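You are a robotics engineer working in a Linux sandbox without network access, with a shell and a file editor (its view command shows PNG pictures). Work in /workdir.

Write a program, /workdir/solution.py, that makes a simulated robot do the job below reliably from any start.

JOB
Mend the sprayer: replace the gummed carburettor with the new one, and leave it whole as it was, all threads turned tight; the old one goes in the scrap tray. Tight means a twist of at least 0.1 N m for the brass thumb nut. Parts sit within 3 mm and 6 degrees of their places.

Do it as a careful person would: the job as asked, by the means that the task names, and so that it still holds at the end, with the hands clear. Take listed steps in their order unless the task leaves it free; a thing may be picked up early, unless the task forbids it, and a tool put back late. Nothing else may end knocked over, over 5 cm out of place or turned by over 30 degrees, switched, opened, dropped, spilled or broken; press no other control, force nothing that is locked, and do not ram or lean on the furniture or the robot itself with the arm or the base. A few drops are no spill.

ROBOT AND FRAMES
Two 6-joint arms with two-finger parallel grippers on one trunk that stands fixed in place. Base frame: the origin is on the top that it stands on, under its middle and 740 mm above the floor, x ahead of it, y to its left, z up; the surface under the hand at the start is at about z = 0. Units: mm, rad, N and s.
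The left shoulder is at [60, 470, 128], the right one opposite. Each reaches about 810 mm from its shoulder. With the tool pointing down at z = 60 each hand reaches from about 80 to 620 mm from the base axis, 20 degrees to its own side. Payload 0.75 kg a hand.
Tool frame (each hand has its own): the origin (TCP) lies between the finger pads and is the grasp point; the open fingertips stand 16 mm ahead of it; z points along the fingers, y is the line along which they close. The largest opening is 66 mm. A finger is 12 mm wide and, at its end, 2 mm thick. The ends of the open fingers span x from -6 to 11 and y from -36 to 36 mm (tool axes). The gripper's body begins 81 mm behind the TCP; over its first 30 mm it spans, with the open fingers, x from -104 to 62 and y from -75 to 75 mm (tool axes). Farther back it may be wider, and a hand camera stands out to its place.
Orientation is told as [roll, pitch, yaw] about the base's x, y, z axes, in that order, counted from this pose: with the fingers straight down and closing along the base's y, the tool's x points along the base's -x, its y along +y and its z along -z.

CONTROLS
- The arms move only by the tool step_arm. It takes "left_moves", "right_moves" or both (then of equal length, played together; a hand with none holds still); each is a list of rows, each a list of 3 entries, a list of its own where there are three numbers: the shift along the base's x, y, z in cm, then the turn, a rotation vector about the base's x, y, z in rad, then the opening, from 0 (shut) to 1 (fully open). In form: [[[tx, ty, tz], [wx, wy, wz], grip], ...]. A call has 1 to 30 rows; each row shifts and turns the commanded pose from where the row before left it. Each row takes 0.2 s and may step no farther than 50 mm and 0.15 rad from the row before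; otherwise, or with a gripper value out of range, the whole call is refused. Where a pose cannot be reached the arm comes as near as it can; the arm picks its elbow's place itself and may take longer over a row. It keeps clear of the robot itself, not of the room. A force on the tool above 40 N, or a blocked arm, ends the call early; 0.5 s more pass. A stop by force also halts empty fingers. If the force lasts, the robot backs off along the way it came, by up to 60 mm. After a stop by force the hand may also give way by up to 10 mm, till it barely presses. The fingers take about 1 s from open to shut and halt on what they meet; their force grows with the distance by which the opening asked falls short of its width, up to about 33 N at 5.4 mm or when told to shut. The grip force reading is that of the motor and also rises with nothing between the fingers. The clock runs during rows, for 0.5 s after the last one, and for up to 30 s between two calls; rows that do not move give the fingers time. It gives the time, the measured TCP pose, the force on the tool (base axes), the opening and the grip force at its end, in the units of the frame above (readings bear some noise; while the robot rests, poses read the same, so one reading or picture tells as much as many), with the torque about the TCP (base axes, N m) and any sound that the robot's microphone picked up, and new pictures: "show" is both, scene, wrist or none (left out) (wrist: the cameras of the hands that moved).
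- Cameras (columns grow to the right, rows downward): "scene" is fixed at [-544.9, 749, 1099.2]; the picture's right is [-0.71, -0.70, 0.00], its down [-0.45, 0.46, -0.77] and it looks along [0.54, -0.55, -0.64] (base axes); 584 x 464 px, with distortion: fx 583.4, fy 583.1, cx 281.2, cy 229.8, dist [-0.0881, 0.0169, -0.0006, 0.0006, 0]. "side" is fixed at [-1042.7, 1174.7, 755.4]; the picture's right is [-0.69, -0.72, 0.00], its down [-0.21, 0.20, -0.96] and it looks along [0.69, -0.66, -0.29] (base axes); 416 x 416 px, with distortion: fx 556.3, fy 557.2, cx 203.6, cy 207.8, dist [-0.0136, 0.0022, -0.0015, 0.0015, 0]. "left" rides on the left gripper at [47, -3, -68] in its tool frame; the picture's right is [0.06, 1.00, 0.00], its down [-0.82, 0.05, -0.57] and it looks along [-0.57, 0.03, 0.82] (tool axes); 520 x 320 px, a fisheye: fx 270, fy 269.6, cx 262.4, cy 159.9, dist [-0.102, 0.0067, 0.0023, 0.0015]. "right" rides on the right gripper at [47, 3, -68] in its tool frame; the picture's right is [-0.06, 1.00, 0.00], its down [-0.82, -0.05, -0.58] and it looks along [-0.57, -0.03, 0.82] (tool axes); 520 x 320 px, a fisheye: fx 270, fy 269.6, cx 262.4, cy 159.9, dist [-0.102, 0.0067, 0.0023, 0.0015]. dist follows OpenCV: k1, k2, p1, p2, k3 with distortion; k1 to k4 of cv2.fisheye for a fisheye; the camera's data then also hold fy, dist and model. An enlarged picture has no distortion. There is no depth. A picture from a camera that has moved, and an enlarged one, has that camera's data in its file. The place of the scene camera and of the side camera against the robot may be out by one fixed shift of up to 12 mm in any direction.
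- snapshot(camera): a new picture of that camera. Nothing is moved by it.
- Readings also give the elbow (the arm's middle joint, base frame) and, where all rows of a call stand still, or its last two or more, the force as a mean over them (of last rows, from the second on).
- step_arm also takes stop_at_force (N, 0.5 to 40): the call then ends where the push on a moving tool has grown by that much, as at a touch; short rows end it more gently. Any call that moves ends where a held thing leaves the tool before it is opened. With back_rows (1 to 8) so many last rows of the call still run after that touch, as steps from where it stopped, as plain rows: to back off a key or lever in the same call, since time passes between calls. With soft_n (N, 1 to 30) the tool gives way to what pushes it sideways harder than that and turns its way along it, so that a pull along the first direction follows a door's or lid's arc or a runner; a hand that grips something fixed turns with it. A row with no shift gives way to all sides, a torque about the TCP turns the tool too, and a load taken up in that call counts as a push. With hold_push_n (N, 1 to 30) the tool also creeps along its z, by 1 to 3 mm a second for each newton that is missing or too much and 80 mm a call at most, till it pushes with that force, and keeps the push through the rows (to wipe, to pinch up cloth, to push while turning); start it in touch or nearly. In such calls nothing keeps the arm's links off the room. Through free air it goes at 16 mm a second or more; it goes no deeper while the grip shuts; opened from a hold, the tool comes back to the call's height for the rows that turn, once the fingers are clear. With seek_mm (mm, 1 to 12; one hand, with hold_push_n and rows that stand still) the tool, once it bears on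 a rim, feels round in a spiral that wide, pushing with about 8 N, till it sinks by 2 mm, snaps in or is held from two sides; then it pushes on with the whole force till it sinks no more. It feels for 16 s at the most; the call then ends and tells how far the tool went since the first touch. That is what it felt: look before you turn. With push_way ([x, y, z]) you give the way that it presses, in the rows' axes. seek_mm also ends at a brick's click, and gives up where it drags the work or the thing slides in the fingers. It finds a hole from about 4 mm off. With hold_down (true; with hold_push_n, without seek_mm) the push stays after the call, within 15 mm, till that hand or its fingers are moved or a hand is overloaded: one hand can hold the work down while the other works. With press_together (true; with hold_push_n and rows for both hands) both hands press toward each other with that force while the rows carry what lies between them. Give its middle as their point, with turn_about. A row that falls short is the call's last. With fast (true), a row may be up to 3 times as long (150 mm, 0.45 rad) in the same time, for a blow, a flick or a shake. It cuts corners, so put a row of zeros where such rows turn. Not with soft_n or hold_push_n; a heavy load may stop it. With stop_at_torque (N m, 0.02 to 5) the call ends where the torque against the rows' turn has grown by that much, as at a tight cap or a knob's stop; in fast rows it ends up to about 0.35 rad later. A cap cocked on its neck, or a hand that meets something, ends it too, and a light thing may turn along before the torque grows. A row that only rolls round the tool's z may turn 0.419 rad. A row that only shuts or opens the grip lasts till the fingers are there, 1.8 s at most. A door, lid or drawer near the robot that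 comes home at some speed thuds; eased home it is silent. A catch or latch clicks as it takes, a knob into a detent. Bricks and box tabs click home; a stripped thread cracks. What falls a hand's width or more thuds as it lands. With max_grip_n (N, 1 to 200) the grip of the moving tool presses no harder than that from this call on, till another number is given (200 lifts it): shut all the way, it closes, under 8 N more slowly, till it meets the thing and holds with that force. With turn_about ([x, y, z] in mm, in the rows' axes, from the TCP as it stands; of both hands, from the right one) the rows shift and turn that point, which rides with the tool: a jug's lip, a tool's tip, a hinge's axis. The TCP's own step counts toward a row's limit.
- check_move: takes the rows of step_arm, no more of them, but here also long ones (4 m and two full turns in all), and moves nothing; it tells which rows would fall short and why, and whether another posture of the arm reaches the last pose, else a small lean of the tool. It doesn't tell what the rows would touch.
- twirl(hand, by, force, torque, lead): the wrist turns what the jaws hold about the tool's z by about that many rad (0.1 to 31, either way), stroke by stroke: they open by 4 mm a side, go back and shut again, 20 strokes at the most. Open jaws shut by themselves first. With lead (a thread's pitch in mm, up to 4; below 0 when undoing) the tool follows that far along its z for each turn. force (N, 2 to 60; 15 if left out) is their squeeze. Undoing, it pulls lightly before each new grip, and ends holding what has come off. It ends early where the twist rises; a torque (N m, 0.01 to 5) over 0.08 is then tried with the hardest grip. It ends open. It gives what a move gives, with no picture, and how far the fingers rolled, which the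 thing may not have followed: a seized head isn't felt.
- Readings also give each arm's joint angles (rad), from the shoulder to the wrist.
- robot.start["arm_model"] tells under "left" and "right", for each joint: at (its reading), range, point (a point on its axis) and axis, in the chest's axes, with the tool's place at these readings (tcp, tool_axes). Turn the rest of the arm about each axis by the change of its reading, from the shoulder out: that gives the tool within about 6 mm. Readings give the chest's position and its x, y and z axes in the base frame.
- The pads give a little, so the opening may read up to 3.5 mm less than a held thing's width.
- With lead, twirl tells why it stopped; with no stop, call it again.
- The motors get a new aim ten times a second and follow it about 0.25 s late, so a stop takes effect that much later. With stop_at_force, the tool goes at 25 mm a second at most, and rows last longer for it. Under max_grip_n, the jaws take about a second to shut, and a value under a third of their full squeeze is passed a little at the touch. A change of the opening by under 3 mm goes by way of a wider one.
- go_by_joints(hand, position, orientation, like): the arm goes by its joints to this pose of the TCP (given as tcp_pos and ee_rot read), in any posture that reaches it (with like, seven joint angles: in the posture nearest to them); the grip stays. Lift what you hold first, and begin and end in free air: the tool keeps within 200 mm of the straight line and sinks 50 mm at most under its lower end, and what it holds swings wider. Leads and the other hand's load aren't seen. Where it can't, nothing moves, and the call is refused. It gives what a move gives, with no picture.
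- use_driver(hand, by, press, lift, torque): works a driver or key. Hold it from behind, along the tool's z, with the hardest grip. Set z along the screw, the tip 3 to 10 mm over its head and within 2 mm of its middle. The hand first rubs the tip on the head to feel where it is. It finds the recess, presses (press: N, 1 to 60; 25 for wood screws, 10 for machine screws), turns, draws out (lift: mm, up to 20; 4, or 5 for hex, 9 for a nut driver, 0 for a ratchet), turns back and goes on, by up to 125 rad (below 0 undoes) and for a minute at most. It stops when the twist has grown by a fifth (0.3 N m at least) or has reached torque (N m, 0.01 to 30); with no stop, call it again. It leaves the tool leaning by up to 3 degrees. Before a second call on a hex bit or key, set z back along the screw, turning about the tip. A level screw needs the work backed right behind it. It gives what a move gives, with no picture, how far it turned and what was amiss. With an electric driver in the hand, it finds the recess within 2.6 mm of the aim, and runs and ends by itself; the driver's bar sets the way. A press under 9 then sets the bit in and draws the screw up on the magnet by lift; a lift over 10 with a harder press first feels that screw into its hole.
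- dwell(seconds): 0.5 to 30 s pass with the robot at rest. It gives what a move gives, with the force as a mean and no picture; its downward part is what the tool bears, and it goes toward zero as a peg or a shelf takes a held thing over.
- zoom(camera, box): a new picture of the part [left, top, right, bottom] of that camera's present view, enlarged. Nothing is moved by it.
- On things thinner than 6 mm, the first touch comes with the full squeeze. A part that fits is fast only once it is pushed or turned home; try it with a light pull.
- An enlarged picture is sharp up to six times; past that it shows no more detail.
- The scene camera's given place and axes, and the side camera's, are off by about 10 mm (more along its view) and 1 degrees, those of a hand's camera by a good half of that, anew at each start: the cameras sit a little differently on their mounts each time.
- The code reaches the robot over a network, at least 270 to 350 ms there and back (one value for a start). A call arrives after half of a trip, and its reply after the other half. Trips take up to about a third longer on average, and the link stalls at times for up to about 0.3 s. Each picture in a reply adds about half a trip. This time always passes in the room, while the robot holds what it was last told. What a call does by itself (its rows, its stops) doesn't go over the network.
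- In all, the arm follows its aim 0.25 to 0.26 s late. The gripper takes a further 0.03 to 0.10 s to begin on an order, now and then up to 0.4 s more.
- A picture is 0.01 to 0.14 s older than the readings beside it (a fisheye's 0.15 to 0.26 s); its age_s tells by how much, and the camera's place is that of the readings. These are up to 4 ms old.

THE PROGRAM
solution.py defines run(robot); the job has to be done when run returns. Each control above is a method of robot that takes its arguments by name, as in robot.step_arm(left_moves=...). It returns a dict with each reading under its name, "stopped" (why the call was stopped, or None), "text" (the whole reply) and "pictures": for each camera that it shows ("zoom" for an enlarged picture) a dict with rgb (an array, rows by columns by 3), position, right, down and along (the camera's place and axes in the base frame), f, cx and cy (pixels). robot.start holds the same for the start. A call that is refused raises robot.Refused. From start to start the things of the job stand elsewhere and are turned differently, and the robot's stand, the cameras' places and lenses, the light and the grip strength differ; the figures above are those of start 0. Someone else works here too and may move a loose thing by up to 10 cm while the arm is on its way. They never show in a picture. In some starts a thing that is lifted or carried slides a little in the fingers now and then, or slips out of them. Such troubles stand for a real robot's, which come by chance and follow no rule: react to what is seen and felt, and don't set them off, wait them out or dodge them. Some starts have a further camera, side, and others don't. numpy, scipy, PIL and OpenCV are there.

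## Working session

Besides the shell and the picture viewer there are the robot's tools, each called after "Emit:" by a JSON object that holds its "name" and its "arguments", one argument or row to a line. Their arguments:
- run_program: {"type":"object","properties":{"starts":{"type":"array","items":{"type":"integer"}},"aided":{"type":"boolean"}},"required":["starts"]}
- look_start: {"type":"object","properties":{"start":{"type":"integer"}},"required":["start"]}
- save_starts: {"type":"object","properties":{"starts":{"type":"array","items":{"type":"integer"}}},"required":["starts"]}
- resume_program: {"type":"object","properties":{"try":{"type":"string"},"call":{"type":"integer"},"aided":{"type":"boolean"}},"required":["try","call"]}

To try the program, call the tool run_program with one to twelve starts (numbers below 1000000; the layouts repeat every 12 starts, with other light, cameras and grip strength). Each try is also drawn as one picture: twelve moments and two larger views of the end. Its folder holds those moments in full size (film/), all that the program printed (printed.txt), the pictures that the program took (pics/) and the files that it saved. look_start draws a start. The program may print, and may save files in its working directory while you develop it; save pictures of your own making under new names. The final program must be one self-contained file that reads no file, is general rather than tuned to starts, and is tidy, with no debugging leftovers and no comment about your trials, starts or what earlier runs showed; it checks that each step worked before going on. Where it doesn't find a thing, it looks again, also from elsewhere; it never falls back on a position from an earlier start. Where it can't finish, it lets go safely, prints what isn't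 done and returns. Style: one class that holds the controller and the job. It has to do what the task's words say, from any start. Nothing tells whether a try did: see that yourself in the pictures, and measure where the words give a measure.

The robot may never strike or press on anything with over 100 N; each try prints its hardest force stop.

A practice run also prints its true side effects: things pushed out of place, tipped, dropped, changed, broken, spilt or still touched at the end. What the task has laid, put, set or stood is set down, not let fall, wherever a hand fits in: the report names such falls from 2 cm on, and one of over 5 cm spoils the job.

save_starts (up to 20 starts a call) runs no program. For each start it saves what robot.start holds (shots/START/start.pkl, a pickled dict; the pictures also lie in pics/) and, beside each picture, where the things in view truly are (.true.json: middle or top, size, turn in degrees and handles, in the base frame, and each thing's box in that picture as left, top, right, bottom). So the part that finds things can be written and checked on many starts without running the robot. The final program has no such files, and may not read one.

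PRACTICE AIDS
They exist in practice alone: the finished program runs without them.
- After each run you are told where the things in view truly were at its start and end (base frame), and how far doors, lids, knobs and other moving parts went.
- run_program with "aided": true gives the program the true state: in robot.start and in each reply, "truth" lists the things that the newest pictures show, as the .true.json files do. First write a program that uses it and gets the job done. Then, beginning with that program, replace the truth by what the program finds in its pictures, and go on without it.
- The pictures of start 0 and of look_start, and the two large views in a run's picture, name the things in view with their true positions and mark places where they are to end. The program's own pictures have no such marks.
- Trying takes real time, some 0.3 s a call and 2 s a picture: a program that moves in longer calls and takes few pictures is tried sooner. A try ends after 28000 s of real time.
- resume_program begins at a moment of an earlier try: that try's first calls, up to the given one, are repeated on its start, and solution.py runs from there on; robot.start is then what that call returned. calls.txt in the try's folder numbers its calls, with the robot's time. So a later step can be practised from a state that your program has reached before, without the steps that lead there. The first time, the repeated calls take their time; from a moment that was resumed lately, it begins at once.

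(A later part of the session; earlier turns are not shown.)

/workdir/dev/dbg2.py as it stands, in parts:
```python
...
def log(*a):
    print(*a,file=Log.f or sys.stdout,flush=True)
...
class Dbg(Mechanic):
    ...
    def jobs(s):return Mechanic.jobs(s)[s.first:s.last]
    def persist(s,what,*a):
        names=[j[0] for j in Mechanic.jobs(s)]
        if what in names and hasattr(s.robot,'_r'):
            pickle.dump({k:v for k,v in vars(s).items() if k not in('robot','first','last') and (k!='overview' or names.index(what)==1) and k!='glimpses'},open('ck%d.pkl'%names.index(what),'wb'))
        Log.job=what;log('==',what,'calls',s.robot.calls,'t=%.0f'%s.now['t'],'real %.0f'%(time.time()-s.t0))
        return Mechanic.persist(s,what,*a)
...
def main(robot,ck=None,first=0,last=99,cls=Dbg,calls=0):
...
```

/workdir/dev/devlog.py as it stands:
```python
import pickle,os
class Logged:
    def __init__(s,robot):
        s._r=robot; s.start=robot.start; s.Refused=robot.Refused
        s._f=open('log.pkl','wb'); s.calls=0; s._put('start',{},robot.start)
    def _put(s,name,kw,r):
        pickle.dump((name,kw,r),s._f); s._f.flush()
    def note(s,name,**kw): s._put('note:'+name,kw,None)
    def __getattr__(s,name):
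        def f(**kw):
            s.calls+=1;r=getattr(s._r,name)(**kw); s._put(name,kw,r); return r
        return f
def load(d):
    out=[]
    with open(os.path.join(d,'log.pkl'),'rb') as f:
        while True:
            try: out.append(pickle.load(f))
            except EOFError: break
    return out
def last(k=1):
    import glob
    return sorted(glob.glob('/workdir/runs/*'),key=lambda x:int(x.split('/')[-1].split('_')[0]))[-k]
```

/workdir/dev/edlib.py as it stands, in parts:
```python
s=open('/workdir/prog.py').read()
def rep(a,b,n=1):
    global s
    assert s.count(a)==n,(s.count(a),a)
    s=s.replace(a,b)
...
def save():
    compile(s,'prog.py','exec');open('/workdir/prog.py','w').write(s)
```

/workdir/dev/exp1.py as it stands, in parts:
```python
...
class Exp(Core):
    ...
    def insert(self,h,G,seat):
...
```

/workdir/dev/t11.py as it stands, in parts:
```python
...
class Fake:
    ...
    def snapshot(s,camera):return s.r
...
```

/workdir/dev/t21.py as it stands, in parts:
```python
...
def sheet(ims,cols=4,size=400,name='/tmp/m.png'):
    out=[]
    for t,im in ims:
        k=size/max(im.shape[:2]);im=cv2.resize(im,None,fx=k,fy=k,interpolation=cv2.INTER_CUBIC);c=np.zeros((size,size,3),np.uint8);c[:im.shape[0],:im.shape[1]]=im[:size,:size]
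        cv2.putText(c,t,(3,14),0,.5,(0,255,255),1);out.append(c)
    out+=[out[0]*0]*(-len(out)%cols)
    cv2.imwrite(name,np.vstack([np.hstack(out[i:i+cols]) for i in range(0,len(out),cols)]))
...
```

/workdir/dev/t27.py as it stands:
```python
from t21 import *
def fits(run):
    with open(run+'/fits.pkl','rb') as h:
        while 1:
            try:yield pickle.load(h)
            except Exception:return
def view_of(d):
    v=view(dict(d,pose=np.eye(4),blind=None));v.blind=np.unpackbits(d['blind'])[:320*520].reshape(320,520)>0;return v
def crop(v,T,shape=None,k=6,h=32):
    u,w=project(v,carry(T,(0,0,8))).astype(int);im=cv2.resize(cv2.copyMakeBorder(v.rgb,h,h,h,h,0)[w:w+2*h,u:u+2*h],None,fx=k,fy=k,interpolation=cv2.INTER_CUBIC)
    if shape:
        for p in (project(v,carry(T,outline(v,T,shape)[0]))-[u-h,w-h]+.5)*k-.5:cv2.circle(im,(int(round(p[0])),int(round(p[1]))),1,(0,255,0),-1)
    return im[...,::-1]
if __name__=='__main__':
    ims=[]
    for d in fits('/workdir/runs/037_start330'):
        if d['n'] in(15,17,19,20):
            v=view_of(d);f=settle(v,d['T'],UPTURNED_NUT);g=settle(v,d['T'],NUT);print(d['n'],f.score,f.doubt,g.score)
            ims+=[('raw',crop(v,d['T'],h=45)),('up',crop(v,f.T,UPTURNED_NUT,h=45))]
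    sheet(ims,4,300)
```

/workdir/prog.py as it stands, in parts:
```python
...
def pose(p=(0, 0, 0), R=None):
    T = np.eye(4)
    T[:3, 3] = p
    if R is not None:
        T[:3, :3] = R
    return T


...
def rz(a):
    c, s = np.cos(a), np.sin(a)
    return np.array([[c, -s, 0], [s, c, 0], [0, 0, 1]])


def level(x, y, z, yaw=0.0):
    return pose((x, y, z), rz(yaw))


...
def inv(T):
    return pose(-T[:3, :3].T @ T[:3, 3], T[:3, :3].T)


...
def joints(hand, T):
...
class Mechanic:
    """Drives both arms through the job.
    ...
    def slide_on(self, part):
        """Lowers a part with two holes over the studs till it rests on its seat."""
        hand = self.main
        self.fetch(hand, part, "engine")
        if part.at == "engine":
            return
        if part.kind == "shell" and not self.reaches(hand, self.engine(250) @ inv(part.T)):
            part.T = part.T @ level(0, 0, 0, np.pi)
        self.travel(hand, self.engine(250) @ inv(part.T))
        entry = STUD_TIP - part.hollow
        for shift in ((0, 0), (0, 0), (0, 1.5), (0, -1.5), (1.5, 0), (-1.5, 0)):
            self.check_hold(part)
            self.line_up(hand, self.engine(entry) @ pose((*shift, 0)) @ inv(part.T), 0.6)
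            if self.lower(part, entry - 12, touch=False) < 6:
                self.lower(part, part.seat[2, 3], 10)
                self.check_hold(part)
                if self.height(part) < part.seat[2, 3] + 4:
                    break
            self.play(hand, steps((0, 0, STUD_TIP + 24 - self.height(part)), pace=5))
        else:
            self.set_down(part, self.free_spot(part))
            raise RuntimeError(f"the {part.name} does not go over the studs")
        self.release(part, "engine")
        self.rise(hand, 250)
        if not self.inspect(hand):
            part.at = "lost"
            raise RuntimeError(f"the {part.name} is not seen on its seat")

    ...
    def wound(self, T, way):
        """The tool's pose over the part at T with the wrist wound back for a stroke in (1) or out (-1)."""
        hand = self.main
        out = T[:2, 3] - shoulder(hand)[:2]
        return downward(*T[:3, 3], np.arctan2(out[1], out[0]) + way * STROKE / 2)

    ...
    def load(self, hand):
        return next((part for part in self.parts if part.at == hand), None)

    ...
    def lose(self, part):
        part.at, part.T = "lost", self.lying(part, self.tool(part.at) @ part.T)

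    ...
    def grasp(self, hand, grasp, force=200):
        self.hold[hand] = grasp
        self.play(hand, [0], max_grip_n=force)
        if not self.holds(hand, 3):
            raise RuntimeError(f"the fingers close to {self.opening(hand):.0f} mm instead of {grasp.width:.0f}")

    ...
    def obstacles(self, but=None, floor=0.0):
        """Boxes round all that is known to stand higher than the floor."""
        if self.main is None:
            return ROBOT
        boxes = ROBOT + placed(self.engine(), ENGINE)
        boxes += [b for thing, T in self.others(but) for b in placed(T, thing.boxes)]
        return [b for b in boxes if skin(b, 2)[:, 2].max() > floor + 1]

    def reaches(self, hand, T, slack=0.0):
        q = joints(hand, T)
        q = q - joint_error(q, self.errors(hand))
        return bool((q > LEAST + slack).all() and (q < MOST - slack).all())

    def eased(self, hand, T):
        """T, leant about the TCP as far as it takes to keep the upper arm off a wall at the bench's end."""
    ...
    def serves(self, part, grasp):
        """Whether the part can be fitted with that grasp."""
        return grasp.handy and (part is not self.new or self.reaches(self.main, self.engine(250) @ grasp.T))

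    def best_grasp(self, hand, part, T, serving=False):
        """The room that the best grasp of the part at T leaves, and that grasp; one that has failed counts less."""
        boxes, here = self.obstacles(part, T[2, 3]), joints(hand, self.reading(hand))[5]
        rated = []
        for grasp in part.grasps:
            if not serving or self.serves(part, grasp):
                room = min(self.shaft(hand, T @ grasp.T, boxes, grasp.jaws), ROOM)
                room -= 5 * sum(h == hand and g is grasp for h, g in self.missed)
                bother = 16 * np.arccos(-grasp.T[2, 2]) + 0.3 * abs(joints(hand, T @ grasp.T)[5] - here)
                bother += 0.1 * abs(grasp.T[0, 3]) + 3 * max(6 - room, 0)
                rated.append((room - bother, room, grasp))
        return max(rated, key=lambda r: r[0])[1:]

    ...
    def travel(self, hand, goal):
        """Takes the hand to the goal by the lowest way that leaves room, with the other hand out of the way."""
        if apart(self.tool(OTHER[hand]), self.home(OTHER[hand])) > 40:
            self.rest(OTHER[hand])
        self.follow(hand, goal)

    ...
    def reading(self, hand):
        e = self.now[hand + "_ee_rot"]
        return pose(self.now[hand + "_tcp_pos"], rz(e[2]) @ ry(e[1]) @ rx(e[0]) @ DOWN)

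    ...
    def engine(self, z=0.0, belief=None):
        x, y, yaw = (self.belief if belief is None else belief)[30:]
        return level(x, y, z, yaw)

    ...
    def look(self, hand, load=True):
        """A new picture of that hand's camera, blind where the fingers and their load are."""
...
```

```bash
cd /workdir && cat dev/t21.py | head -30; cat > dev/t40.py <<'E'
from t27 import *
ims=[]
for d in fits('/workdir/runs/043_start360'):
    if d['n'] in(20,21,28,36,37,38,59,60,61,62,63,64):
        v=view_of(d)
        ims+=[(str(d['n']),crop(v,d['T'],None,k=2,h=110))]
sheet(ims,4,330)
E
cd dev && python t40.py
```

```text
import sys,glob,pickle;sys.path.insert(0,'/workdir');sys.path.insert(0,'/workdir/dev')
from prog import *
NS=SimpleNamespace
def view(d):
    v=make_view(dict(right=[1,0,0],down=[0,1,0],along=[0,0,1],rgb=d['rgb'],f=d['f'][0],fy=d['f'][1],cx=d['c'][0],cy=d['c'][1],dist=d['dist'],model='fisheye',position=[0,0,0]))
    v.pose=d['pose'];v.blind=d['blind'];return v
def sheet(ims,cols=4,size=400,name='/tmp/m.png'):
    out=[]
    for t,im in ims:
        k=size/max(im.shape[:2]);im=cv2.resize(im,None,fx=k,fy=k,interpolation=cv2.INTER_CUBIC);c=np.zeros((size,size,3),np.uint8);c[:im.shape[0],:im.shape[1]]=im[:size,:size]
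        cv2.putText(c,t,(3,14),0,.5,(0,255,255),1);out.append(c)
    out+=[out[0]*0]*(-len(out)%cols)
    cv2.imwrite(name,np.vstack([np.hstack(out[i:i+cols]) for i in range(0,len(out),cols)]))
def recs():
    for f in sorted(glob.glob('/workdir/runs/033*/shots.pkl')):
        for r in pickle.load(open(f,'rb')):r['run']=f.split('start')[1][:3];yield r
if __name__=='__main__':
    ims=[]
    for r in recs():
        for d in r['close'][1:]:
            v=view(d);e=r['truth'][0];u,w=project(v,carry(inv(v.pose),e['centre'])).astype(int)
            im=cv2.copyMakeBorder(v.rgb,60,60,60,60,0)[w:w+120,u:u+120,::-1]
            if im.size:ims.append(('%s z%d t%d'%(r['run'],e['centre'][2],e['tilt']),im))
    sheet(ims,5,280)
```

View /tmp/m.png

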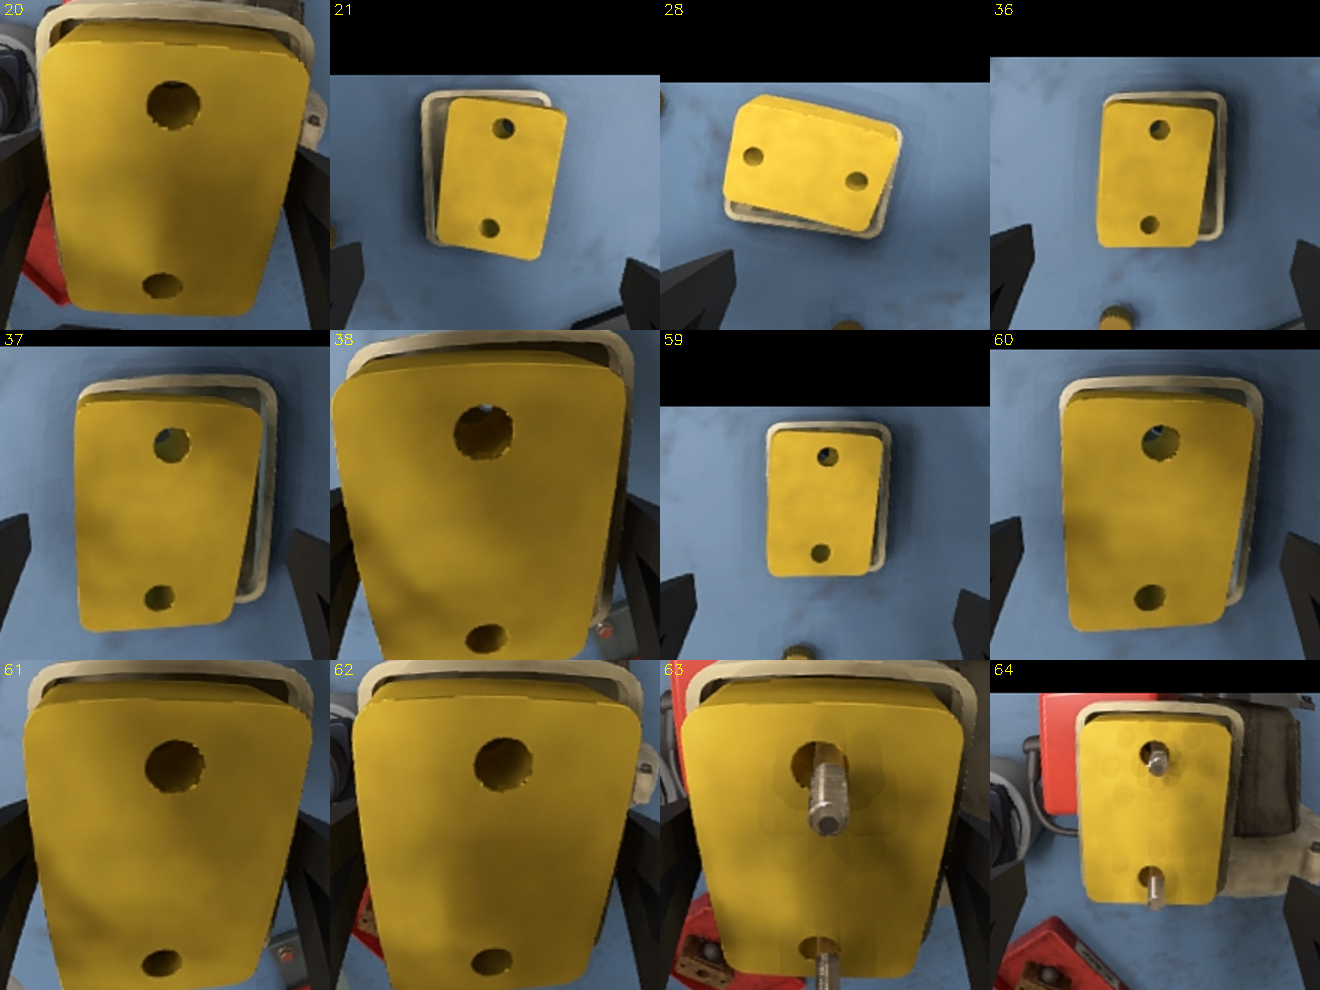

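```bash
cd /workdir && cat dev/edlib.py; cat dev/drop4.py; cat dev/dbg2.py
```

```text
s=open('/workdir/prog.py').read()
def rep(a,b,n=1):
    global s
    assert s.count(a)==n,(s.count(a),a)
    s=s.replace(a,b)
def between(a,b,new):
    global s
    assert s.count(a)==1,(s.count(a),a)
    i=s.index(a);j=s.index(b,i);s=s[:i]+new+s[j:]
def save():
    compile(s,'prog.py','exec');open('/workdir/prog.py','w').write(s)
# lets cover, housing and old carburettor go once just over the studs and lets the program recover
import dbg2,zlib
from dbg2 import *
class D4(Dbg):
    def truth(s,tag,key):
        out=[]
        for c in ('scene','left','right'):
            out+=[(e['centre'],e['tilt']) for e in s.robot.snapshot(camera=c)['truth'] if key in e['name'] and (e['centre'],e['tilt']) not in out]
        log(tag,key,out);print(tag,key,out)
    def take_off(s,p):
        Dbg.take_off(s,p)
        if not hasattr(s,'rng'):s.rng=np.random.default_rng(zlib.crc32(str(s.now['left_tcp_pos']).encode()))
        if getattr(p,'dropped',0) or p.kind=='nut':return
        p.dropped=1;h=p.at;a=s.rng.uniform(0,6.3);r=s.rng.uniform(4,9) if p is s.cover else s.rng.uniform(0,3)
        T=s.engine(222)@pose((r*np.cos(a),r*np.sin(a),0))@inv(p.T)
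        if abs(wrap(heading(T)-heading(s.tool(h))))>1:T=s.engine(222)@level(r*np.cos(a),r*np.sin(a),0,np.pi)@inv(p.T)
        s.aim(h,T,1);s.play(h,[66]);s.robot.dwell(seconds=2);s.truth('DROPPED r=%.0f'%r,{'filter c':'cover','filter h':'housing','gummed c':'gummed'}[p.name[:8]])
        raise RuntimeError('dropped')
    def on_top(s,p,v):
        Log.fits=[];r=Dbg.on_top(s,p,v);draw('on_top');log('      top',r,p.T[:3,3],np.degrees(rotvec((inv(s.engine())@p.T)[:3,:3])));return r
    def persist(s,what,step,*a):
        s.tries=0
        def once(*a):
            s.tries+=1
            if s.tries>2:raise RuntimeError('.')
            step(*a)
        return Dbg.persist(s,what,once,*a)
    def work(s):
        for j in Mechanic.jobs(s)[:4]:
            if not s.persist(*j):print('FAILED');break
import pickle,os,sys,time,numpy as np,cv2
sys.path.insert(0,'/workdir');sys.path.insert(0,'/workdir/dev')
import prog
from prog import *
from devlog import Logged
np.set_printoptions(precision=1,suppress=True,linewidth=220)
def ang(T):return np.degrees(Rotation.from_matrix(T[:3,:3]@DOWN).as_euler('xyz'))
def xyy(T):return np.r_[T[:3,3],np.degrees(yaw_of(T))]
class Log:
    f=None;n=0;dir='fits';fits=[];dump=None;job=''
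def log(*a):
    print(*a,file=Log.f or sys.stdout,flush=True)
_fit=prog.fit
def fit_(view,T,shape,prior,spread,*a):
    r=_fit(view,T,shape,prior,spread,*a);r.spread=spread;Log.fits.append((view,shape,prior,r));return r
prog.fit=fit_
_search=prog.search
def search_(views,pattern,centre,radius,cell,turns,floor=0.):
    t=time.time();r=_search(views,pattern,centre,radius,cell,turns,floor);T,s=r[0];log('    search',len(views),pattern[0][0],'%.2f'%s,xyy(T),'%.1fs'%(time.time()-t),'next %.2f'%r[1][1]);return r
prog.search=search_
def draw(tag):
    if not Log.fits:return
    view,shape,prior,b=max(Log.fits,key=lambda f:f[3].score-.004*f[3].doubt);Log.fits=[]
    x=untwist(inv(prior)@b.T)
    log('    fit',Log.n,tag,'%.2f'%b.score,'doubt %.1f'%b.doubt,x[:3],np.degrees(x[3:]))
    if Log.dir:
        im=cv2.resize(view.rgb,None,fx=2,fy=2,interpolation=cv2.INTER_CUBIC)
        P,_=outline(view,b.T,shape)
        for p in (project(view,carry(b.T,P))+.5)*2-.5:cv2.circle(im,(int(round(p[0])),int(round(p[1]))),1,(0,255,0),-1)
        os.makedirs(Log.dir,exist_ok=True);cv2.imwrite('%s/%03d_%s.jpg'%(Log.dir,Log.n,tag.replace(' ','_')),im[...,::-1])
    if Log.dump:
        pickle.dump(dict(n=Log.n,tag=tag,job=Log.job,rgb=view.rgb,f=view.f,c=view.c,dist=view.dist,blind=np.packbits(view.blind),T=b.T,prior=prior,spread=b.spread,shape=shape,score=b.score,doubt=b.doubt),Log.dump);Log.dump.flush()
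    Log.n+=1
class Dbg(Mechanic):
    first=0;last=99
    def play(s,h,moves,**o):
        f=sys._getframe(1).f_code.co_name
        if f in('go','rise'):f=sys._getframe(2).f_code.co_name+'.'+f
        try:return Mechanic.play(s,h,moves,**o)
        finally:
            r=s.now;T=s.tool(h)
            log('%3d t=%.0f %s %s n=%d'%(s.robot.calls,r['t'],h[0],f,len(moves)),T[:3,3],ang(T),'F',np.array(r[h+'_force']),'Mz',r[h+'_ft_torque'][2],'o',r[h+'_opening'],'g',r[h+'_grip_force'],(r['stopped'] or '')[11:75],*[l for l in r['text'].split('\n') if not l.startswith(('left','right','chest','t:','stopped'))])
    def jobs(s):return Mechanic.jobs(s)[s.first:s.last]
    def persist(s,what,*a):
        names=[j[0] for j in Mechanic.jobs(s)]
        if what in names and hasattr(s.robot,'_r'):
            pickle.dump({k:v for k,v in vars(s).items() if k not in('robot','first','last') and (k!='overview' or names.index(what)==1) and k!='glimpses'},open('ck%d.pkl'%names.index(what),'wb'))
        Log.job=what;log('==',what,'calls',s.robot.calls,'t=%.0f'%s.now['t'],'real %.0f'%(time.time()-s.t0))
        return Mechanic.persist(s,what,*a)
    def recover(s):
        log('RECOVER',[(p.name,p.at) for p in s.things]);Mechanic.recover(s)
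        if 'truth' in s.robot.start:
            t=s.robot.snapshot(camera='scene')['truth'];t=t['things'] if isinstance(t,dict) else t
            log('  TRUTH','; '.join('%s %s tilt %s'%(e['name'].split()[-1],e.get('centre',e.get('top')),e.get('tilt')) for e in t))
for name in('locate','check_hold','sits','find_mount'):
    def wrapm(name):
        def f(s,*a,**k):
            Log.fits=[];tag=name if name!='locate' else sys._getframe(1).f_code.co_name
            try:return getattr(Mechanic,name)(s,*a,**k)
            finally:
                draw(tag)
                if name=='check_hold':log('      held',a[0].T[:3,3],ang(a[0].T))
        return f
    setattr(Dbg,name,wrapm(name))
def main(robot,ck=None,first=0,last=99,cls=Dbg,calls=0):
    Log.f=open('trace.txt','w');Log.n=0;Log.dump=open('fits.pkl','wb')
    m=cls(Logged(robot));m.first,m.last=first,last;m.robot.calls=calls
    if ck:
        m.overview=pickle.load(open(os.path.dirname(ck)+'/ck1.pkl','rb'))['overview']
        vars(m).update(pickle.load(open(ck,'rb')))
        if 't' in robot.start:m.now=robot.start
    m.t0=time.time()
    m.work();log('END real %.0f'%(time.time()-m.t0))
    return m
```

```bash
cd /workdir && cat > dev/e9.py <<'E'
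exec(open('/workdir/dev/edlib.py').read())
rep('''        if part.kind == "shell" and not self.reaches(hand, self.engine(250) @ inv(part.T)):
            part.T = part.T @ level(0, 0, 0, np.pi)
''','')
rep('''        """Whether the part can be fitted with that grasp."""
        return grasp.handy and (part is not self.new or self.reaches(self.main, self.engine(250) @ grasp.T))
''','''        """Whether the part can be fitted the right way round with that grasp."""
        any_way = part.kind == "nut" or part is self.old
        return grasp.handy and (any_way or self.reaches(self.main, self.engine(250) @ grasp.T))
''')
rep('''        boxes, here = self.obstacles(part, T[2, 3]), joints(hand, self.reading(hand))[5]
        rated = []
''','''        boxes, here = self.obstacles(part, T[2, 3]), joints(hand, self.reading(hand))[5]
        rated = [(-np.inf, -999.0, None)]
''')
save()
E
python dev/e9.py
cat > dev/drop6.py <<'E'
# lets the housing go on its way to the bench, saves close pictures and truth
import dbg2,zlib
from dbg2 import *
class D6(Dbg):
    armed=False;done=False
    def truth(s,tag):
        out={}
        for c in ('scene','left','right'):
            for e in s.robot.snapshot(camera=c)['truth']:
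                if 'housing' in e['name'] or 'foam' in e['name']:out[e['name'].split()[-1]]=e
        t=[(k,e['centre'],e.get('turn',e.get('yaw')),e['tilt']) for k,e in out.items()]
        log(tag,t);print(tag,t);return out
    def set_down(s,p,spot):
        if p is s.housing and not s.done:s.armed=True
        return Dbg.set_down(s,p,spot)
    def play(s,h,moves,**o):
        if s.armed and len(moves)>6 and s.housing.at==h:
            s.armed=False;s.done=True
            rng=np.random.default_rng(zlib.crc32(str(s.robot.start['left_tcp_pos']).encode()+str(s.now['t']).encode()))
            k=int(len(moves)*rng.uniform(.35,.8))
            try:Dbg.play(s,h,moves[:k]+[66]+moves[k:],**o)
            except RuntimeError:pass
            s.robot.dwell(seconds=2)
            tr=s.truth('DROPPED k=%d/%d'%(k,len(moves)))
            s.lose(s.housing)
            shots=[]
            if 'housing' in tr:
                c=tr['housing']['centre']
                for j,(z,dy) in enumerate(((120,0),(120,1.2),(70,0))):
                    try:
                        G=s.wound(level(c[0],c[1],z),0);G=G@pose(R=rz(dy))
                        s.travel(h,s.eased(h,G));v=s.look(h)
                        shots.append(dict(rgb=v.rgb,f=v.f,c=v.c,dist=v.dist,pose=v.pose,blind=v.blind,truth=s.truth('T')))
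                    except RuntimeError as e:print(e)
            pickle.dump(shots,open('shots.pkl','wb'))
            raise SystemExit
        return Dbg.play(s,h,moves,**o)
    def work(s):
        try:
            for j in Mechanic.jobs(s)[:5]:
                if not s.persist(*j):print('FAILED');break
        except SystemExit:pass
E
cat > solution.py <<'E'
import sys
sys.path.insert(0,'/workdir/dev')
import dbg2,drop6
def run(robot):dbg2.main(robot,cls=drop6.D6)
E
python - <<'E'
import json,glob
f=glob.glob('/workdir/shots/*/pics/*scene*.true.json')[0];d=json.load(open(f));print(d[0] if isinstance(d,list) else d)
E
```

```text
{'time_s': 0.0, 'things': [{'name': 'new carburettor', 'centre': [257.0, 176.0, 15.0], 'size': [57.0, 57.0, 30.0], 'yaw': -119.0, 'tilt': 0, 'foot_top_z': [0.0, 30.0], 'box': [299, 302, 330, 330]}, {'name': 'cream filter housing', 'centre': [155.0, 40.0, 178.0], 'size': [76.0, 56.0, 12.0], 'yaw': 90.0, 'tilt': 0, 'foot_top_z': [172.0, 184.0], 'box': [203, 275, 251, 303]}, {'name': 'black filter cover', 'centre': [155.0, 40.0, 194.0], 'size': [76.0, 56.0, 20.0], 'yaw': 90.0, 'tilt': 0, 'foot_top_z': [184.0, 204.0], 'box': [202, 254, 251, 298]}, {'name': 'brass thumb nut', 'centre': [155.0, 18.0, 211.0], 'size': [20.0, 19.0, 15.0], 'yaw': 90.0, 'tilt': 0, 'foot_top_z': [204.0, 219.0], 'box': [212, 270, 224, 283]}, {'name': 'brass thumb nut', 'centre': [155.0, 62.0, 211.0], 'size': [20.0, 19.0, 15.0], 'yaw': 90.0, 'tilt': 0, 'foot_top_z': [204.0, 219.0], 'box': [227, 255, 239, 267]}, {'name': 'gummed carburettor', 'centre': [159.0, 40.0, 157.0], 'size': [57.0, 57.0, 30.0], 'yaw': 90.0, 'tilt': 0, 'foot_top_z': [142.0, 172.0], 'box': [213, 286, 244, 308]}, {'name': 'scrap tray', 'top': [235.0, 390.0, 4.0], 'size': [130.0, 110.0], 'yaw': 90.0}, {'name':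 'scrap tray', 'centre': [235.0, 390.0, 12.0], 'size': [140.0, 120.0, 24.0], 'yaw': 90.0, 'tilt': 0, 'foot_top_z': [0.0, 24.0], 'box': [318, 222, 391, 283]}]}
```

Emit:
{"name": "run_program", "arguments": {
  "starts": [372,373,374,375,376,377,378,379,380,381,382,383],
  "aided": true
}}

```text
start 372: the program ran to its end; ended at 344 s after 158 calls; force stops 0; side effects: none; picture: runs/044_start372/film.png
truly, at the start (base frame, mm): new carburettor middle [179.0, -92.0, 15.0], turned -15.0 degrees; cream filter housing middle [145.0, 60.0, 178.0], turned -90.0 degrees; yellow filter foam middle [145.0, 60.0, 186.0], turned -90.0 degrees; black filter cover middle [145.0, 60.0, 194.0], turned -90.0 degrees; brass thumb nut middle [145.0, 82.0, 211.0], turned -90.0 degrees; brass thumb nut middle [145.0, 38.0, 211.0], turned -90.0 degrees; gummed carburettor middle [141.0, 60.0, 157.0], turned -90.0 degrees; scrap tray top [37.0, -207.0, 4.0], turned 125.0 degrees
truly, at the end (base frame, mm): new carburettor middle [179.0, -92.0, 15.0], turned -15.0 degrees; cream filter housing middle [361.0, 338.0, 6.0], turned 43.0 degrees; yellow filter foam middle [361.0, 338.0, 15.0], turned 43.0 degrees; black filter cover middle [277.0, 348.0, 10.0], turned -89.0 degrees; brass thumb nut middle [43.0, 198.0, 8.0], turned 77.0 degrees; brass thumb nut middle [186.0, 241.0, 8.0], turned -13.0 degrees; gummed carburettor middle [140.0, 60.0, 157.0], turned -90.0 degrees; scrap tray top [37.0, -207.0, 4.0], turned 125.0 degrees; carburettor leaflet middle [435.0, 62.0, 133.0], turned -81.0 degrees
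DROPPED k=18/27 [('housing', [361.0, 338.0, 6.0], 43.0, 0), ('foam', [361.0, 338.0, 15.0], 43.0, 0)]
T [('housing', [361.0, 338.0, 6.0], 43.0, 0), ('foam', [361.0, 338.0, 15.0], 43.0, 0)]
T [('housing', [361.0, 338.0, 6.0], 43.0, 0), ('foam', [361.0, 338.0, 15.0], 43.0, 0)]
T [('housing', [361.0, 338.0, 6.0], 43.0, 0), ('foam', [361.0, 338.0, 15.0], 43.0, 0)]

start 373: the program ran to its end; ended at 374 s after 164 calls; force stops 0; side effects: gummed carb is still touched; picture: runs/044_start373/film.png
truly, at the start (base frame, mm): new carburettor middle [126.0, -248.0, 15.0], turned -90.0 degrees; cream filter housing middle [145.0, 60.0, 178.0], turned -90.0 degrees; black filter cover middle [145.0, 60.0, 194.0], turned -90.0 degrees; brass thumb nut middle [145.0, 82.0, 211.0], turned -90.0 degrees; brass thumb nut middle [145.0, 38.0, 211.0], turned -90.0 degrees; gummed carburettor middle [141.0, 60.0, 157.0], turned -90.0 degrees; scrap tray top [181.0, -116.0, 4.0], turned 171.0 degrees; carburettor leaflet middle [408.0, -5.0, 133.0], turned -80.0 degrees; scrap tray middle [181.0, -116.0, 12.0], turned 171.0 degrees
truly, at the end (base frame, mm): new carburettor middle [126.0, -248.0, 15.0], turned -90.0 degrees; cream filter housing middle [117.0, 189.0, 6.0], turned -110.0 degrees; yellow filter foam middle [118.0, 190.0, 15.0], turned -113.0 degrees; black filter cover middle [313.0, 316.0, 10.0], turned 60.0 degrees; brass thumb nut middle [40.0, 192.0, 8.0], turned 78.0 degrees; brass thumb nut middle [206.0, 252.0, 8.0], turned 17.0 degrees; gummed carburettor middle [141.0, 60.0, 157.0], turned -89.0 degrees; scrap tray top [181.0, -116.0, 4.0], turned 171.0 degrees; scrap tray middle [181.0, -116.0, 12.0], turned 171.0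 degrees; carburettor leaflet middle [408.0, -5.0, 133.0], turned -80.0 degrees
DROPPED k=7/17 [('housing', [117.0, 189.0, 6.0], -110.0, 0), ('foam', [118.0, 190.0, 15.0], -113.0, 0)]
T [('housing', [117.0, 189.0, 6.0], -110.0, 0), ('foam', [118.0, 190.0, 15.0], -113.0, 0)]
T [('housing', [117.0, 189.0, 6.0], -110.0, 0), ('foam', [118.0, 190.0, 15.0], -113.0, 0)]
T [('housing', [117.0, 189.0, 6.0], -110.0, 0), ('foam', [118.0, 190.0, 15.0], -113.0, 0)]

start 374: the program ran to its end; ended at 373 s after 168 calls; force stops 0; side effects: none; picture: runs/044_start374/film.png
truly, at the start (base frame, mm): new carburettor middle [205.0, -102.0, 15.0], turned -6.0 degrees; cream filter housing middle [145.0, 60.0, 178.0], turned -90.0 degrees; black filter cover middle [145.0, 60.0, 194.0], turned -90.0 degrees; brass thumb nut middle [145.0, 82.0, 211.0], turned -90.0 degrees; brass thumb nut middle [145.0, 38.0, 211.0], turned -90.0 degrees; gummed carburettor middle [141.0, 60.0, 157.0], turned -90.0 degrees; scrap tray top [13.0, -211.0, 4.0], turned 110.0 degrees
truly, at the end (base frame, mm): new carburettor middle [205.0, -102.0, 15.0], turned -6.0 degrees; cream filter housing middle [96.0, 277.0, 6.0], turned -120.0 degrees; yellow filter foam middle [96.0, 279.0, 18.0], turned -121.0 degrees; black filter cover middle [309.0, 316.0, 10.0], turned -29.0 degrees; brass thumb nut middle [40.0, 194.0, 8.0], turned 77.0 degrees; brass thumb nut middle [204.0, 254.0, 8.0], turned 19.0 degrees; gummed carburettor middle [141.0, 60.0, 157.0], turned -90.0 degrees; scrap tray top [13.0, -211.0, 4.0], turned 110.0 degrees; carburettor leaflet middle [445.0, 32.0, 133.0], turned -106.0 degrees
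DROPPED k=11/17 [('housing', [96.0, 277.0, 6.0], -120.0, 0), ('foam', [96.0, 279.0, 18.0], -121.0, 10)]
T [('housing', [96.0, 277.0, 6.0], -120.0, 0), ('foam', [96.0, 279.0, 18.0], -121.0, 10)]
T [('housing', [96.0, 277.0, 6.0], -120.0, 0), ('foam', [96.0, 279.0, 18.0], -121.0, 10)]
T [('housing', [96.0, 277.0, 6.0], -120.0, 0), ('foam', [96.0, 279.0, 18.0], -121.0, 10)]

start 375: the program ran to its end; ended at 351 s after 157 calls; force stops 0; side effects: none; picture: runs/044_start375/film.png
truly, at the start (base frame, mm): new carburettor middle [257.0, 176.0, 15.0], turned -119.0 degrees; cream filter housing middle [155.0, 40.0, 178.0], turned 90.0 degrees; black filter cover middle [155.0, 40.0, 194.0], turned 90.0 degrees; brass thumb nut middle [155.0, 18.0, 211.0], turned 90.0 degrees; brass thumb nut middle [155.0, 62.0, 211.0], turned 90.0 degrees; gummed carburettor middle [159.0, 40.0, 157.0], turned 90.0 degrees; scrap tray top [235.0, 390.0, 4.0], turned 90.0 degrees; scrap tray middle [235.0, 390.0, 12.0], turned 90.0 degrees
truly, at the end (base frame, mm): new carburettor middle [257.0, 176.0, 15.0], turned -119.0 degrees; cream filter housing middle [89.0, 244.0, 6.0], turned 37.0 degrees; yellow filter foam middle [89.0, 244.0, 15.0], turned 37.0 degrees; black filter cover middle [285.0, -52.0, 10.0], turned 178.0 degrees; brass thumb nut middle [138.0, 220.0, 8.0], turned 163.0 degrees; brass thumb nut middle [20.0, 220.0, 8.0], turned 161.0 degrees; gummed carburettor middle [160.0, 40.0, 157.0], turned 90.0 degrees; scrap tray top [235.0, 390.0, 4.0], turned 90.0 degrees; scrap tray middle [235.0, 390.0, 12.0], turned 90.0 degrees; carburettor leaflet middle [-171.0, 69.0, 133.0], turned 93.0 degrees
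DROPPED k=10/18 [('housing', [89.0, 244.0, 6.0], 37.0, 0), ('foam', [89.0, 244.0, 15.0], 37.0, 0)]
T [('housing', [89.0, 244.0, 6.0], 37.0, 0), ('foam', [89.0, 244.0, 15.0], 37.0, 0)]
T [('housing', [89.0, 244.0, 6.0], 37.0, 0), ('foam', [89.0, 244.0, 15.0], 37.0, 0)]
T [('housing', [89.0, 244.0, 6.0], 37.0, 0), ('foam', [89.0, 244.0, 15.0], 37.0, 0)]

start 376: the program ran to its end; ended at 357 s after 161 calls; force stops 0; side effects: none; picture: runs/044_start376/film.png
truly, at the start (base frame, mm): new carburettor middle [208.0, -155.0, 16.0], turned -162.0 degrees; cream filter housing middle [145.0, -40.0, 178.0], turned -90.0 degrees; black filter cover middle [145.0, -40.0, 194.0], turned -90.0 degrees; brass thumb nut middle [145.0, -18.0, 211.0], turned -90.0 degrees; brass thumb nut middle [145.0, -62.0, 211.0], turned -90.0 degrees; gummed carburettor middle [140.0, -40.0, 157.0], turned -90.0 degrees; scrap tray top [39.0, -201.0, 4.0], turned -112.0 degrees; scrap tray middle [39.0, -201.0, 12.0], turned -112.0 degrees
truly, at the end (base frame, mm): new carburettor middle [208.0, -155.0, 16.0], turned -162.0 degrees; cream filter housing middle [248.0, -242.0, 6.0], turned -129.0 degrees; yellow filter foam middle [249.0, -243.0, 15.0], turned -130.0 degrees; black filter cover middle [411.0, -297.0, 10.0], turned -149.0 degrees; brass thumb nut middle [308.0, -236.0, 8.0], turned -7.0 degrees; brass thumb nut middle [189.0, -279.0, 8.0], turned -68.0 degrees; gummed carburettor middle [140.0, -40.0, 157.0], turned -90.0 degrees; scrap tray top [39.0, -201.0, 4.0], turned -112.0 degrees; scrap tray middle [39.0, -201.0, 12.0], turned -112.0 degrees; carburettor leaflet middle [402.0, 81.0, 133.0], turned -85.0 degrees
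DROPPED k=10/21 [('housing', [248.0, -242.0, 6.0], -129.0, 0), ('foam', [249.0, -243.0, 15.0], -130.0, 0)]
T [('housing', [248.0, -242.0, 6.0], -129.0, 0), ('foam', [249.0, -243.0, 15.0], -130.0, 0)]
T [('housing', [248.0, -242.0, 6.0], -129.0, 0), ('foam', [249.0, -243.0, 15.0], -130.0, 0)]
T [('housing', [248.0, -242.0, 6.0], -129.0, 0), ('foam', [249.0, -243.0, 15.0], -130.0, 0)]

start 377: the program ran to its end; ended at 379 s after 161 calls; force stops 0; side effects: none; picture: runs/044_start377/film.png
truly, at the start (base frame, mm): new carburettor middle [-3.0, -147.0, 15.0], turned -36.0 degrees; cream filter housing middle [145.0, -40.0, 178.0], turned -90.0 degrees; black filter cover middle [145.0, -40.0, 194.0], turned -90.0 degrees; brass thumb nut middle [145.0, -18.0, 211.0], turned -90.0 degrees; brass thumb nut middle [145.0, -62.0, 211.0], turned -90.0 degrees; gummed carburettor middle [140.0, -40.0, 157.0], turned -90.0 degrees; scrap tray top [142.0, -291.0, 4.0], turned -101.0 degrees; scrap tray middle [142.0, -291.0, 12.0], turned -101.0 degrees
truly, at the end (base frame, mm): new carburettor middle [-3.0, -147.0, 15.0], turned -36.0 degrees; cream filter housing middle [207.0, -175.0, 6.0], turned -168.0 degrees; yellow filter foam middle [208.0, -177.0, 15.0], turned -168.0 degrees; black filter cover middle [413.0, -312.0, 10.0], turned 151.0 degrees; brass thumb nut middle [308.0, -283.0, 8.0], turned -128.0 degrees; brass thumb nut middle [-6.0, -264.0, 8.0], turned -8.0 degrees; gummed carburettor middle [140.0, -40.0, 157.0], turned -90.0 degrees; scrap tray top [142.0, -291.0, 4.0], turned -101.0 degrees; scrap tray middle [142.0, -291.0, 12.0], turned -101.0 degrees; carburettor leaflet middle [387.0, 29.0, 133.0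], turned -84.0 degrees
DROPPED k=11/31 [('housing', [207.0, -175.0, 6.0], -168.0, 0), ('foam', [208.0, -177.0, 15.0], -168.0, 0)]
T [('housing', [207.0, -175.0, 6.0], -168.0, 0), ('foam', [208.0, -177.0, 15.0], -168.0, 0)]
T [('housing', [207.0, -175.0, 6.0], -168.0, 0), ('foam', [208.0, -177.0, 15.0], -168.0, 0)]
T [('housing', [207.0, -175.0, 6.0], -168.0, 0), ('foam', [208.0, -177.0, 15.0], -168.0, 0)]

start 378: the program ran to its end; ended at 402 s after 183 calls; force stops 0; side effects: none; picture: runs/044_start378/film.png
truly, at the start (base frame, mm): new carburettor middle [302.0, -26.0, 15.0], turned -3.0 degrees; cream filter housing middle [155.0, 40.0, 178.0], turned 90.0 degrees; black filter cover middle [155.0, 40.0, 194.0], turned 90.0 degrees; brass thumb nut middle [155.0, 18.0, 211.0], turned 90.0 degrees; brass thumb nut middle [155.0, 62.0, 211.0], turned 90.0 degrees; gummed carburettor middle [159.0, 40.0, 157.0], turned 90.0 degrees; scrap tray top [230.0, 286.0, 4.0], turned 75.0 degrees; scrap tray middle [230.0, 286.0, 12.0], turned 75.0 degrees
truly, at the end (base frame, mm): new carburettor middle [302.0, -26.0, 15.0], turned -3.0 degrees; cream filter housing middle [111.0, 239.0, 18.0], turned 137.0 degrees; yellow filter foam middle [107.0, 240.0, 26.0], turned 136.0 degrees; black filter cover middle [315.0, 136.0, 10.0], turned -119.0 degrees; brass thumb nut middle [74.0, 222.0, 8.0], turned 169.0 degrees; brass thumb nut middle [-3.0, 217.0, 8.0], turned -102.0 degrees; gummed carburettor middle [159.0, 40.0, 157.0], turned 90.0 degrees; scrap tray top [230.0, 286.0, 4.0], turned 75.0 degrees; scrap tray middle [230.0, 286.0, 12.0], turned 75.0 degrees; carburettor leaflet middle [-185.0, 101.0, 133.0], turned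 91.0 degrees
Trying to take off the filter housing: stopped in row 11 (left hand): the held thing left the tool; the commanded pose is now the measured one
DROPPED k=10/19 [('housing', [111.0, 239.0, 18.0], 137.0, 16), ('foam', [107.0, 240.0, 26.0], 136.0, 16)]
T [('housing', [111.0, 239.0, 18.0], 137.0, 16), ('foam', [107.0, 240.0, 26.0], 136.0, 16)]
T [('housing', [111.0, 239.0, 18.0], 137.0, 16), ('foam', [107.0, 240.0, 26.0], 136.0, 16)]
T [('housing', [111.0, 239.0, 18.0], 137.0, 16), ('foam', [107.0, 240.0, 26.0], 136.0, 16)]

start 379: the program ran to its end; ended at 363 s after 160 calls; force stops 0; side effects: none; picture: runs/044_start379/film.png
truly, at the start (base frame, mm): new carburettor middle [160.0, -203.0, 15.0], turned 27.0 degrees; cream filter housing middle [145.0, -40.0, 178.0], turned -90.0 degrees; black filter cover middle [145.0, -40.0, 194.0], turned -90.0 degrees; brass thumb nut middle [145.0, -18.0, 211.0], turned -90.0 degrees; brass thumb nut middle [145.0, -62.0, 211.0], turned -90.0 degrees; gummed carburettor middle [140.0, -40.0, 157.0], turned -90.0 degrees; scrap tray top [28.0, -171.0, 4.0], turned 6.0 degrees
truly, at the end (base frame, mm): new carburettor middle [160.0, -203.0, 15.0], turned 27.0 degrees; cream filter housing middle [131.0, -296.0, 6.0], turned -90.0 degrees; yellow filter foam middle [133.0, -298.0, 15.0], turned -90.0 degrees; black filter cover middle [431.0, -339.0, 10.0], turned 119.0 degrees; brass thumb nut middle [234.0, -293.0, 8.0], turned 23.0 degrees; brass thumb nut middle [339.0, -339.0, 8.0], turned 80.0 degrees; gummed carburettor middle [140.0, -40.0, 157.0], turned -90.0 degrees; scrap tray top [28.0, -171.0, 4.0], turned 6.0 degrees; scrap tray middle [28.0, -171.0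, 12.0], turned 6.0 degrees; carburettor leaflet middle [401.0, -1.0, 133.0], turned -109.0 degrees
DROPPED k=12/18 [('housing', [131.0, -296.0, 6.0], -90.0, 0), ('foam', [133.0, -298.0, 15.0], -90.0, 0)]
T [('housing', [131.0, -296.0, 6.0], -90.0, 0), ('foam', [133.0, -298.0, 15.0], -90.0, 0)]
T [('housing', [131.0, -296.0, 6.0], -90.0, 0), ('foam', [133.0, -298.0, 15.0], -90.0, 0)]
T [('housing', [131.0, -296.0, 6.0], -90.0, 0), ('foam', [133.0, -298.0, 15.0], -90.0, 0)]

start 380: the program ran to its end; ended at 336 s after 159 calls; force stops 0; side effects: none; picture: runs/044_start380/film.png
truly, at the start (base frame, mm): new carburettor middle [224.0, -113.0, 15.0], turned -107.0 degrees; cream filter housing middle [145.0, 60.0, 178.0], turned -90.0 degrees; black filter cover middle [145.0, 60.0, 194.0], turned -90.0 degrees; brass thumb nut middle [145.0, 82.0, 211.0], turned -90.0 degrees; brass thumb nut middle [145.0, 38.0, 211.0], turned -90.0 degrees; gummed carburettor middle [141.0, 60.0, 157.0], turned -90.0 degrees; scrap tray top [16.0, -196.0, 4.0], turned 179.0 degrees; carburettor leaflet middle [410.0, -68.0, 133.0], turned -81.0 degrees; scrap tray middle [16.0, -196.0, 12.0], turned 179.0 degrees
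truly, at the end (base frame, mm): new carburettor middle [224.0, -113.0, 15.0], turned -107.0 degrees; cream filter housing middle [108.0, 229.0, 6.0], turned -116.0 degrees; yellow filter foam middle [108.0, 230.0, 15.0], turned -116.0 degrees; black filter cover middle [329.0, 253.0, 10.0], turned 60.0 degrees; brass thumb nut middle [44.0, 199.0, 8.0], turned 75.0 degrees; brass thumb nut middle [207.0, 254.0, 8.0], turned 16.0 degrees; gummed carburettor middle [141.0, 60.0, 157.0], turned -90.0 degrees; scrap tray top [16.0, -196.0, 4.0], turned 179.0 degrees; carburettor leaflet middle [410.0, -68.0, 133.0], turned -81.0 degrees; scrap tray middle [16.0, -196.0, 12.0], turned 179.0 degrees
DROPPED k=9/17 [('housing', [108.0, 229.0, 6.0], -116.0, 0), ('foam', [108.0, 230.0, 15.0], -116.0, 0)]
T [('housing', [108.0, 229.0, 6.0], -116.0, 0), ('foam', [108.0, 230.0, 15.0], -116.0, 0)]
T [('housing', [108.0, 229.0, 6.0], -116.0, 0), ('foam', [108.0, 230.0, 15.0], -116.0, 0)]
T [('housing', [108.0, 229.0, 6.0], -116.0, 0), ('foam', [108.0, 230.0, 15.0], -116.0, 0)]

start 381: the program ran to its end; ended at 359 s after 165 calls; force stops 0; side effects: none; picture: runs/044_start381/film.png
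truly, at the start (base frame, mm): new carburettor middle [277.0, 192.0, 15.0], turned -44.0 degrees; cream filter housing middle [155.0, 40.0, 178.0], turned 90.0 degrees; black filter cover middle [155.0, 40.0, 194.0], turned 90.0 degrees; brass thumb nut middle [155.0, 18.0, 211.0], turned 90.0 degrees; brass thumb nut middle [155.0, 62.0, 211.0], turned 90.0 degrees; gummed carburettor middle [159.0, 40.0, 157.0], turned 90.0 degrees; scrap tray top [235.0, 390.0, 4.0], turned 90.0 degrees; scrap tray middle [235.0, 390.0, 12.0], turned 90.0 degrees
truly, at the end (base frame, mm): new carburettor middle [277.0, 192.0, 15.0], turned -44.0 degrees; cream filter housing middle [124.0, 195.0, 6.0], turned -178.0 degrees; yellow filter foam middle [49.0, 332.0, 11.0], turned -156.0 degrees; black filter cover middle [291.0, -50.0, 10.0], turned -178.0 degrees; brass thumb nut middle [168.0, 234.0, 8.0], turned -163.0 degrees; brass thumb nut middle [48.0, 219.0, 8.0], turned 166.0 degrees; gummed carburettor middle [159.0, 40.0, 157.0], turned 90.0 degrees; scrap tray top [235.0, 390.0, 4.0], turned 90.0 degrees; scrap tray middle [235.0, 390.0, 12.0], turned 90.0 degrees; carburettor leaflet middle [-179.0, -91.0, 133.0], turned 96.0 degrees
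DROPPED k=6/17 [('housing', [124.0, 195.0, 6.0], -178.0, 0), ('foam', [49.0, 332.0, 11.0], -156.0, 180)]
T [('housing', [124.0, 195.0, 6.0], -178.0, 0), ('foam', [49.0, 332.0, 11.0], -156.0, 180)]
T [('housing', [124.0, 195.0, 6.0], -178.0, 0), ('foam', [49.0, 332.0, 11.0], -156.0, 180)]
T [('housing', [124.0, 195.0, 6.0], -178.0, 0), ('foam', [49.0, 332.0, 11.0], -156.0, 180)]

start 382: the program ran to its end; ended at 355 s after 155 calls; force stops 0; side effects: none; picture: runs/044_start382/film.png
truly, at the start (base frame, mm): new carburettor middle [38.0, 120.0, 15.0], turned -140.0 degrees; cream filter housing middle [145.0, 60.0, 178.0], turned -90.0 degrees; black filter cover middle [145.0, 60.0, 194.0], turned -90.0 degrees; brass thumb nut middle [145.0, 82.0, 211.0], turned -90.0 degrees; brass thumb nut middle [145.0, 38.0, 211.0], turned -90.0 degrees; gummed carburettor middle [141.0, 60.0, 157.0], turned -90.0 degrees; scrap tray top [44.0, -165.0, 4.0], turned 147.0 degrees; carburettor leaflet middle [351.0, 72.0, 133.0], turned -89.0 degrees
truly, at the end (base frame, mm): new carburettor middle [38.0, 120.0, 15.0], turned -140.0 degrees; cream filter housing middle [157.0, 252.0, 6.0], turned 41.0 degrees; yellow filter foam middle [157.0, 252.0, 15.0], turned 41.0 degrees; black filter cover middle [279.0, 391.0, 10.0], turned 60.0 degrees; brass thumb nut middle [102.0, 225.0, 8.0], turned 75.0 degrees; brass thumb nut middle [-6.0, 224.0, 8.0], turned -15.0 degrees; gummed carburettor middle [140.0, 60.0, 157.0], turned -90.0 degrees; scrap tray top [44.0, -165.0, 4.0], turned 147.0 degrees; carburettor leaflet middle [351.0, 72.0, 133.0], turned -89.0 degrees; scrap tray middle [44.0, -165.0, 12.0], turned 147.0 degrees
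DROPPED k=18/27 [('housing', [157.0, 252.0, 6.0], 41.0, 0), ('foam', [157.0, 252.0, 15.0], 41.0, 0)]
T [('housing', [157.0, 252.0, 6.0], 41.0, 0), ('foam', [157.0, 252.0, 15.0], 41.0, 0)]
T [('housing', [157.0, 252.0, 6.0], 41.0, 0), ('foam', [157.0, 252.0, 15.0], 41.0, 0)]
T [('housing', [157.0, 252.0, 6.0], 41.0, 0), ('foam', [157.0, 252.0, 15.0], 41.0, 0)]

start 383: the program ran to its end; ended at 360 s after 158 calls; force stops 0; side effects: none; picture: runs/044_start383/film.png
truly, at the start (base frame, mm): new carburettor middle [222.0, -207.0, 15.0], turned -18.0 degrees; cream filter housing middle [145.0, -40.0, 178.0], turned -90.0 degrees; black filter cover middle [145.0, -40.0, 194.0], turned -90.0 degrees; brass thumb nut middle [145.0, -18.0, 211.0], turned -90.0 degrees; brass thumb nut middle [145.0, -62.0, 211.0], turned -90.0 degrees; gummed carburettor middle [140.0, -40.0, 157.0], turned -90.0 degrees; scrap tray top [19.0, -224.0, 4.0], turned -179.0 degrees
truly, at the end (base frame, mm): new carburettor middle [222.0, -207.0, 15.0], turned -15.0 degrees; cream filter housing middle [131.0, -229.0, 6.0], turned -88.0 degrees; yellow filter foam middle [115.0, -173.0, 18.0], turned -91.0 degrees; black filter cover middle [418.0, -309.0, 10.0], turned -150.0 degrees; brass thumb nut middle [339.0, -234.0, 8.0], turned 85.0 degrees; brass thumb nut middle [268.0, -326.0, 8.0], turned -37.0 degrees; gummed carburettor middle [140.0, -40.0, 157.0], turned -90.0 degrees; scrap tray top [19.0, -224.0, 4.0], turned -179.0 degrees; scrap tray middle [19.0, -224.0, 12.0], turned -179.0 degrees; carburettor leaflet middle [439.0, 86.0, 133.0], turned -109.0 degrees
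DROPPED k=9/19 [('housing', [131.0, -229.0, 6.0], -88.0, 0), ('foam', [115.0, -173.0, 18.0], -91.0, 14)]
T [('housing', [131.0, -229.0, 6.0], -88.0, 0), ('foam', [115.0, -173.0, 18.0], -91.0, 14)]
T [('housing', [131.0, -229.0, 6.0], -88.0, 0), ('foam', [115.0, -173.0, 18.0], -91.0, 14)]
T [('housing', [131.0, -229.0, 6.0], -88.0, 0), ('foam', [115.0, -173.0, 18.0], -91.0, 14)]
```

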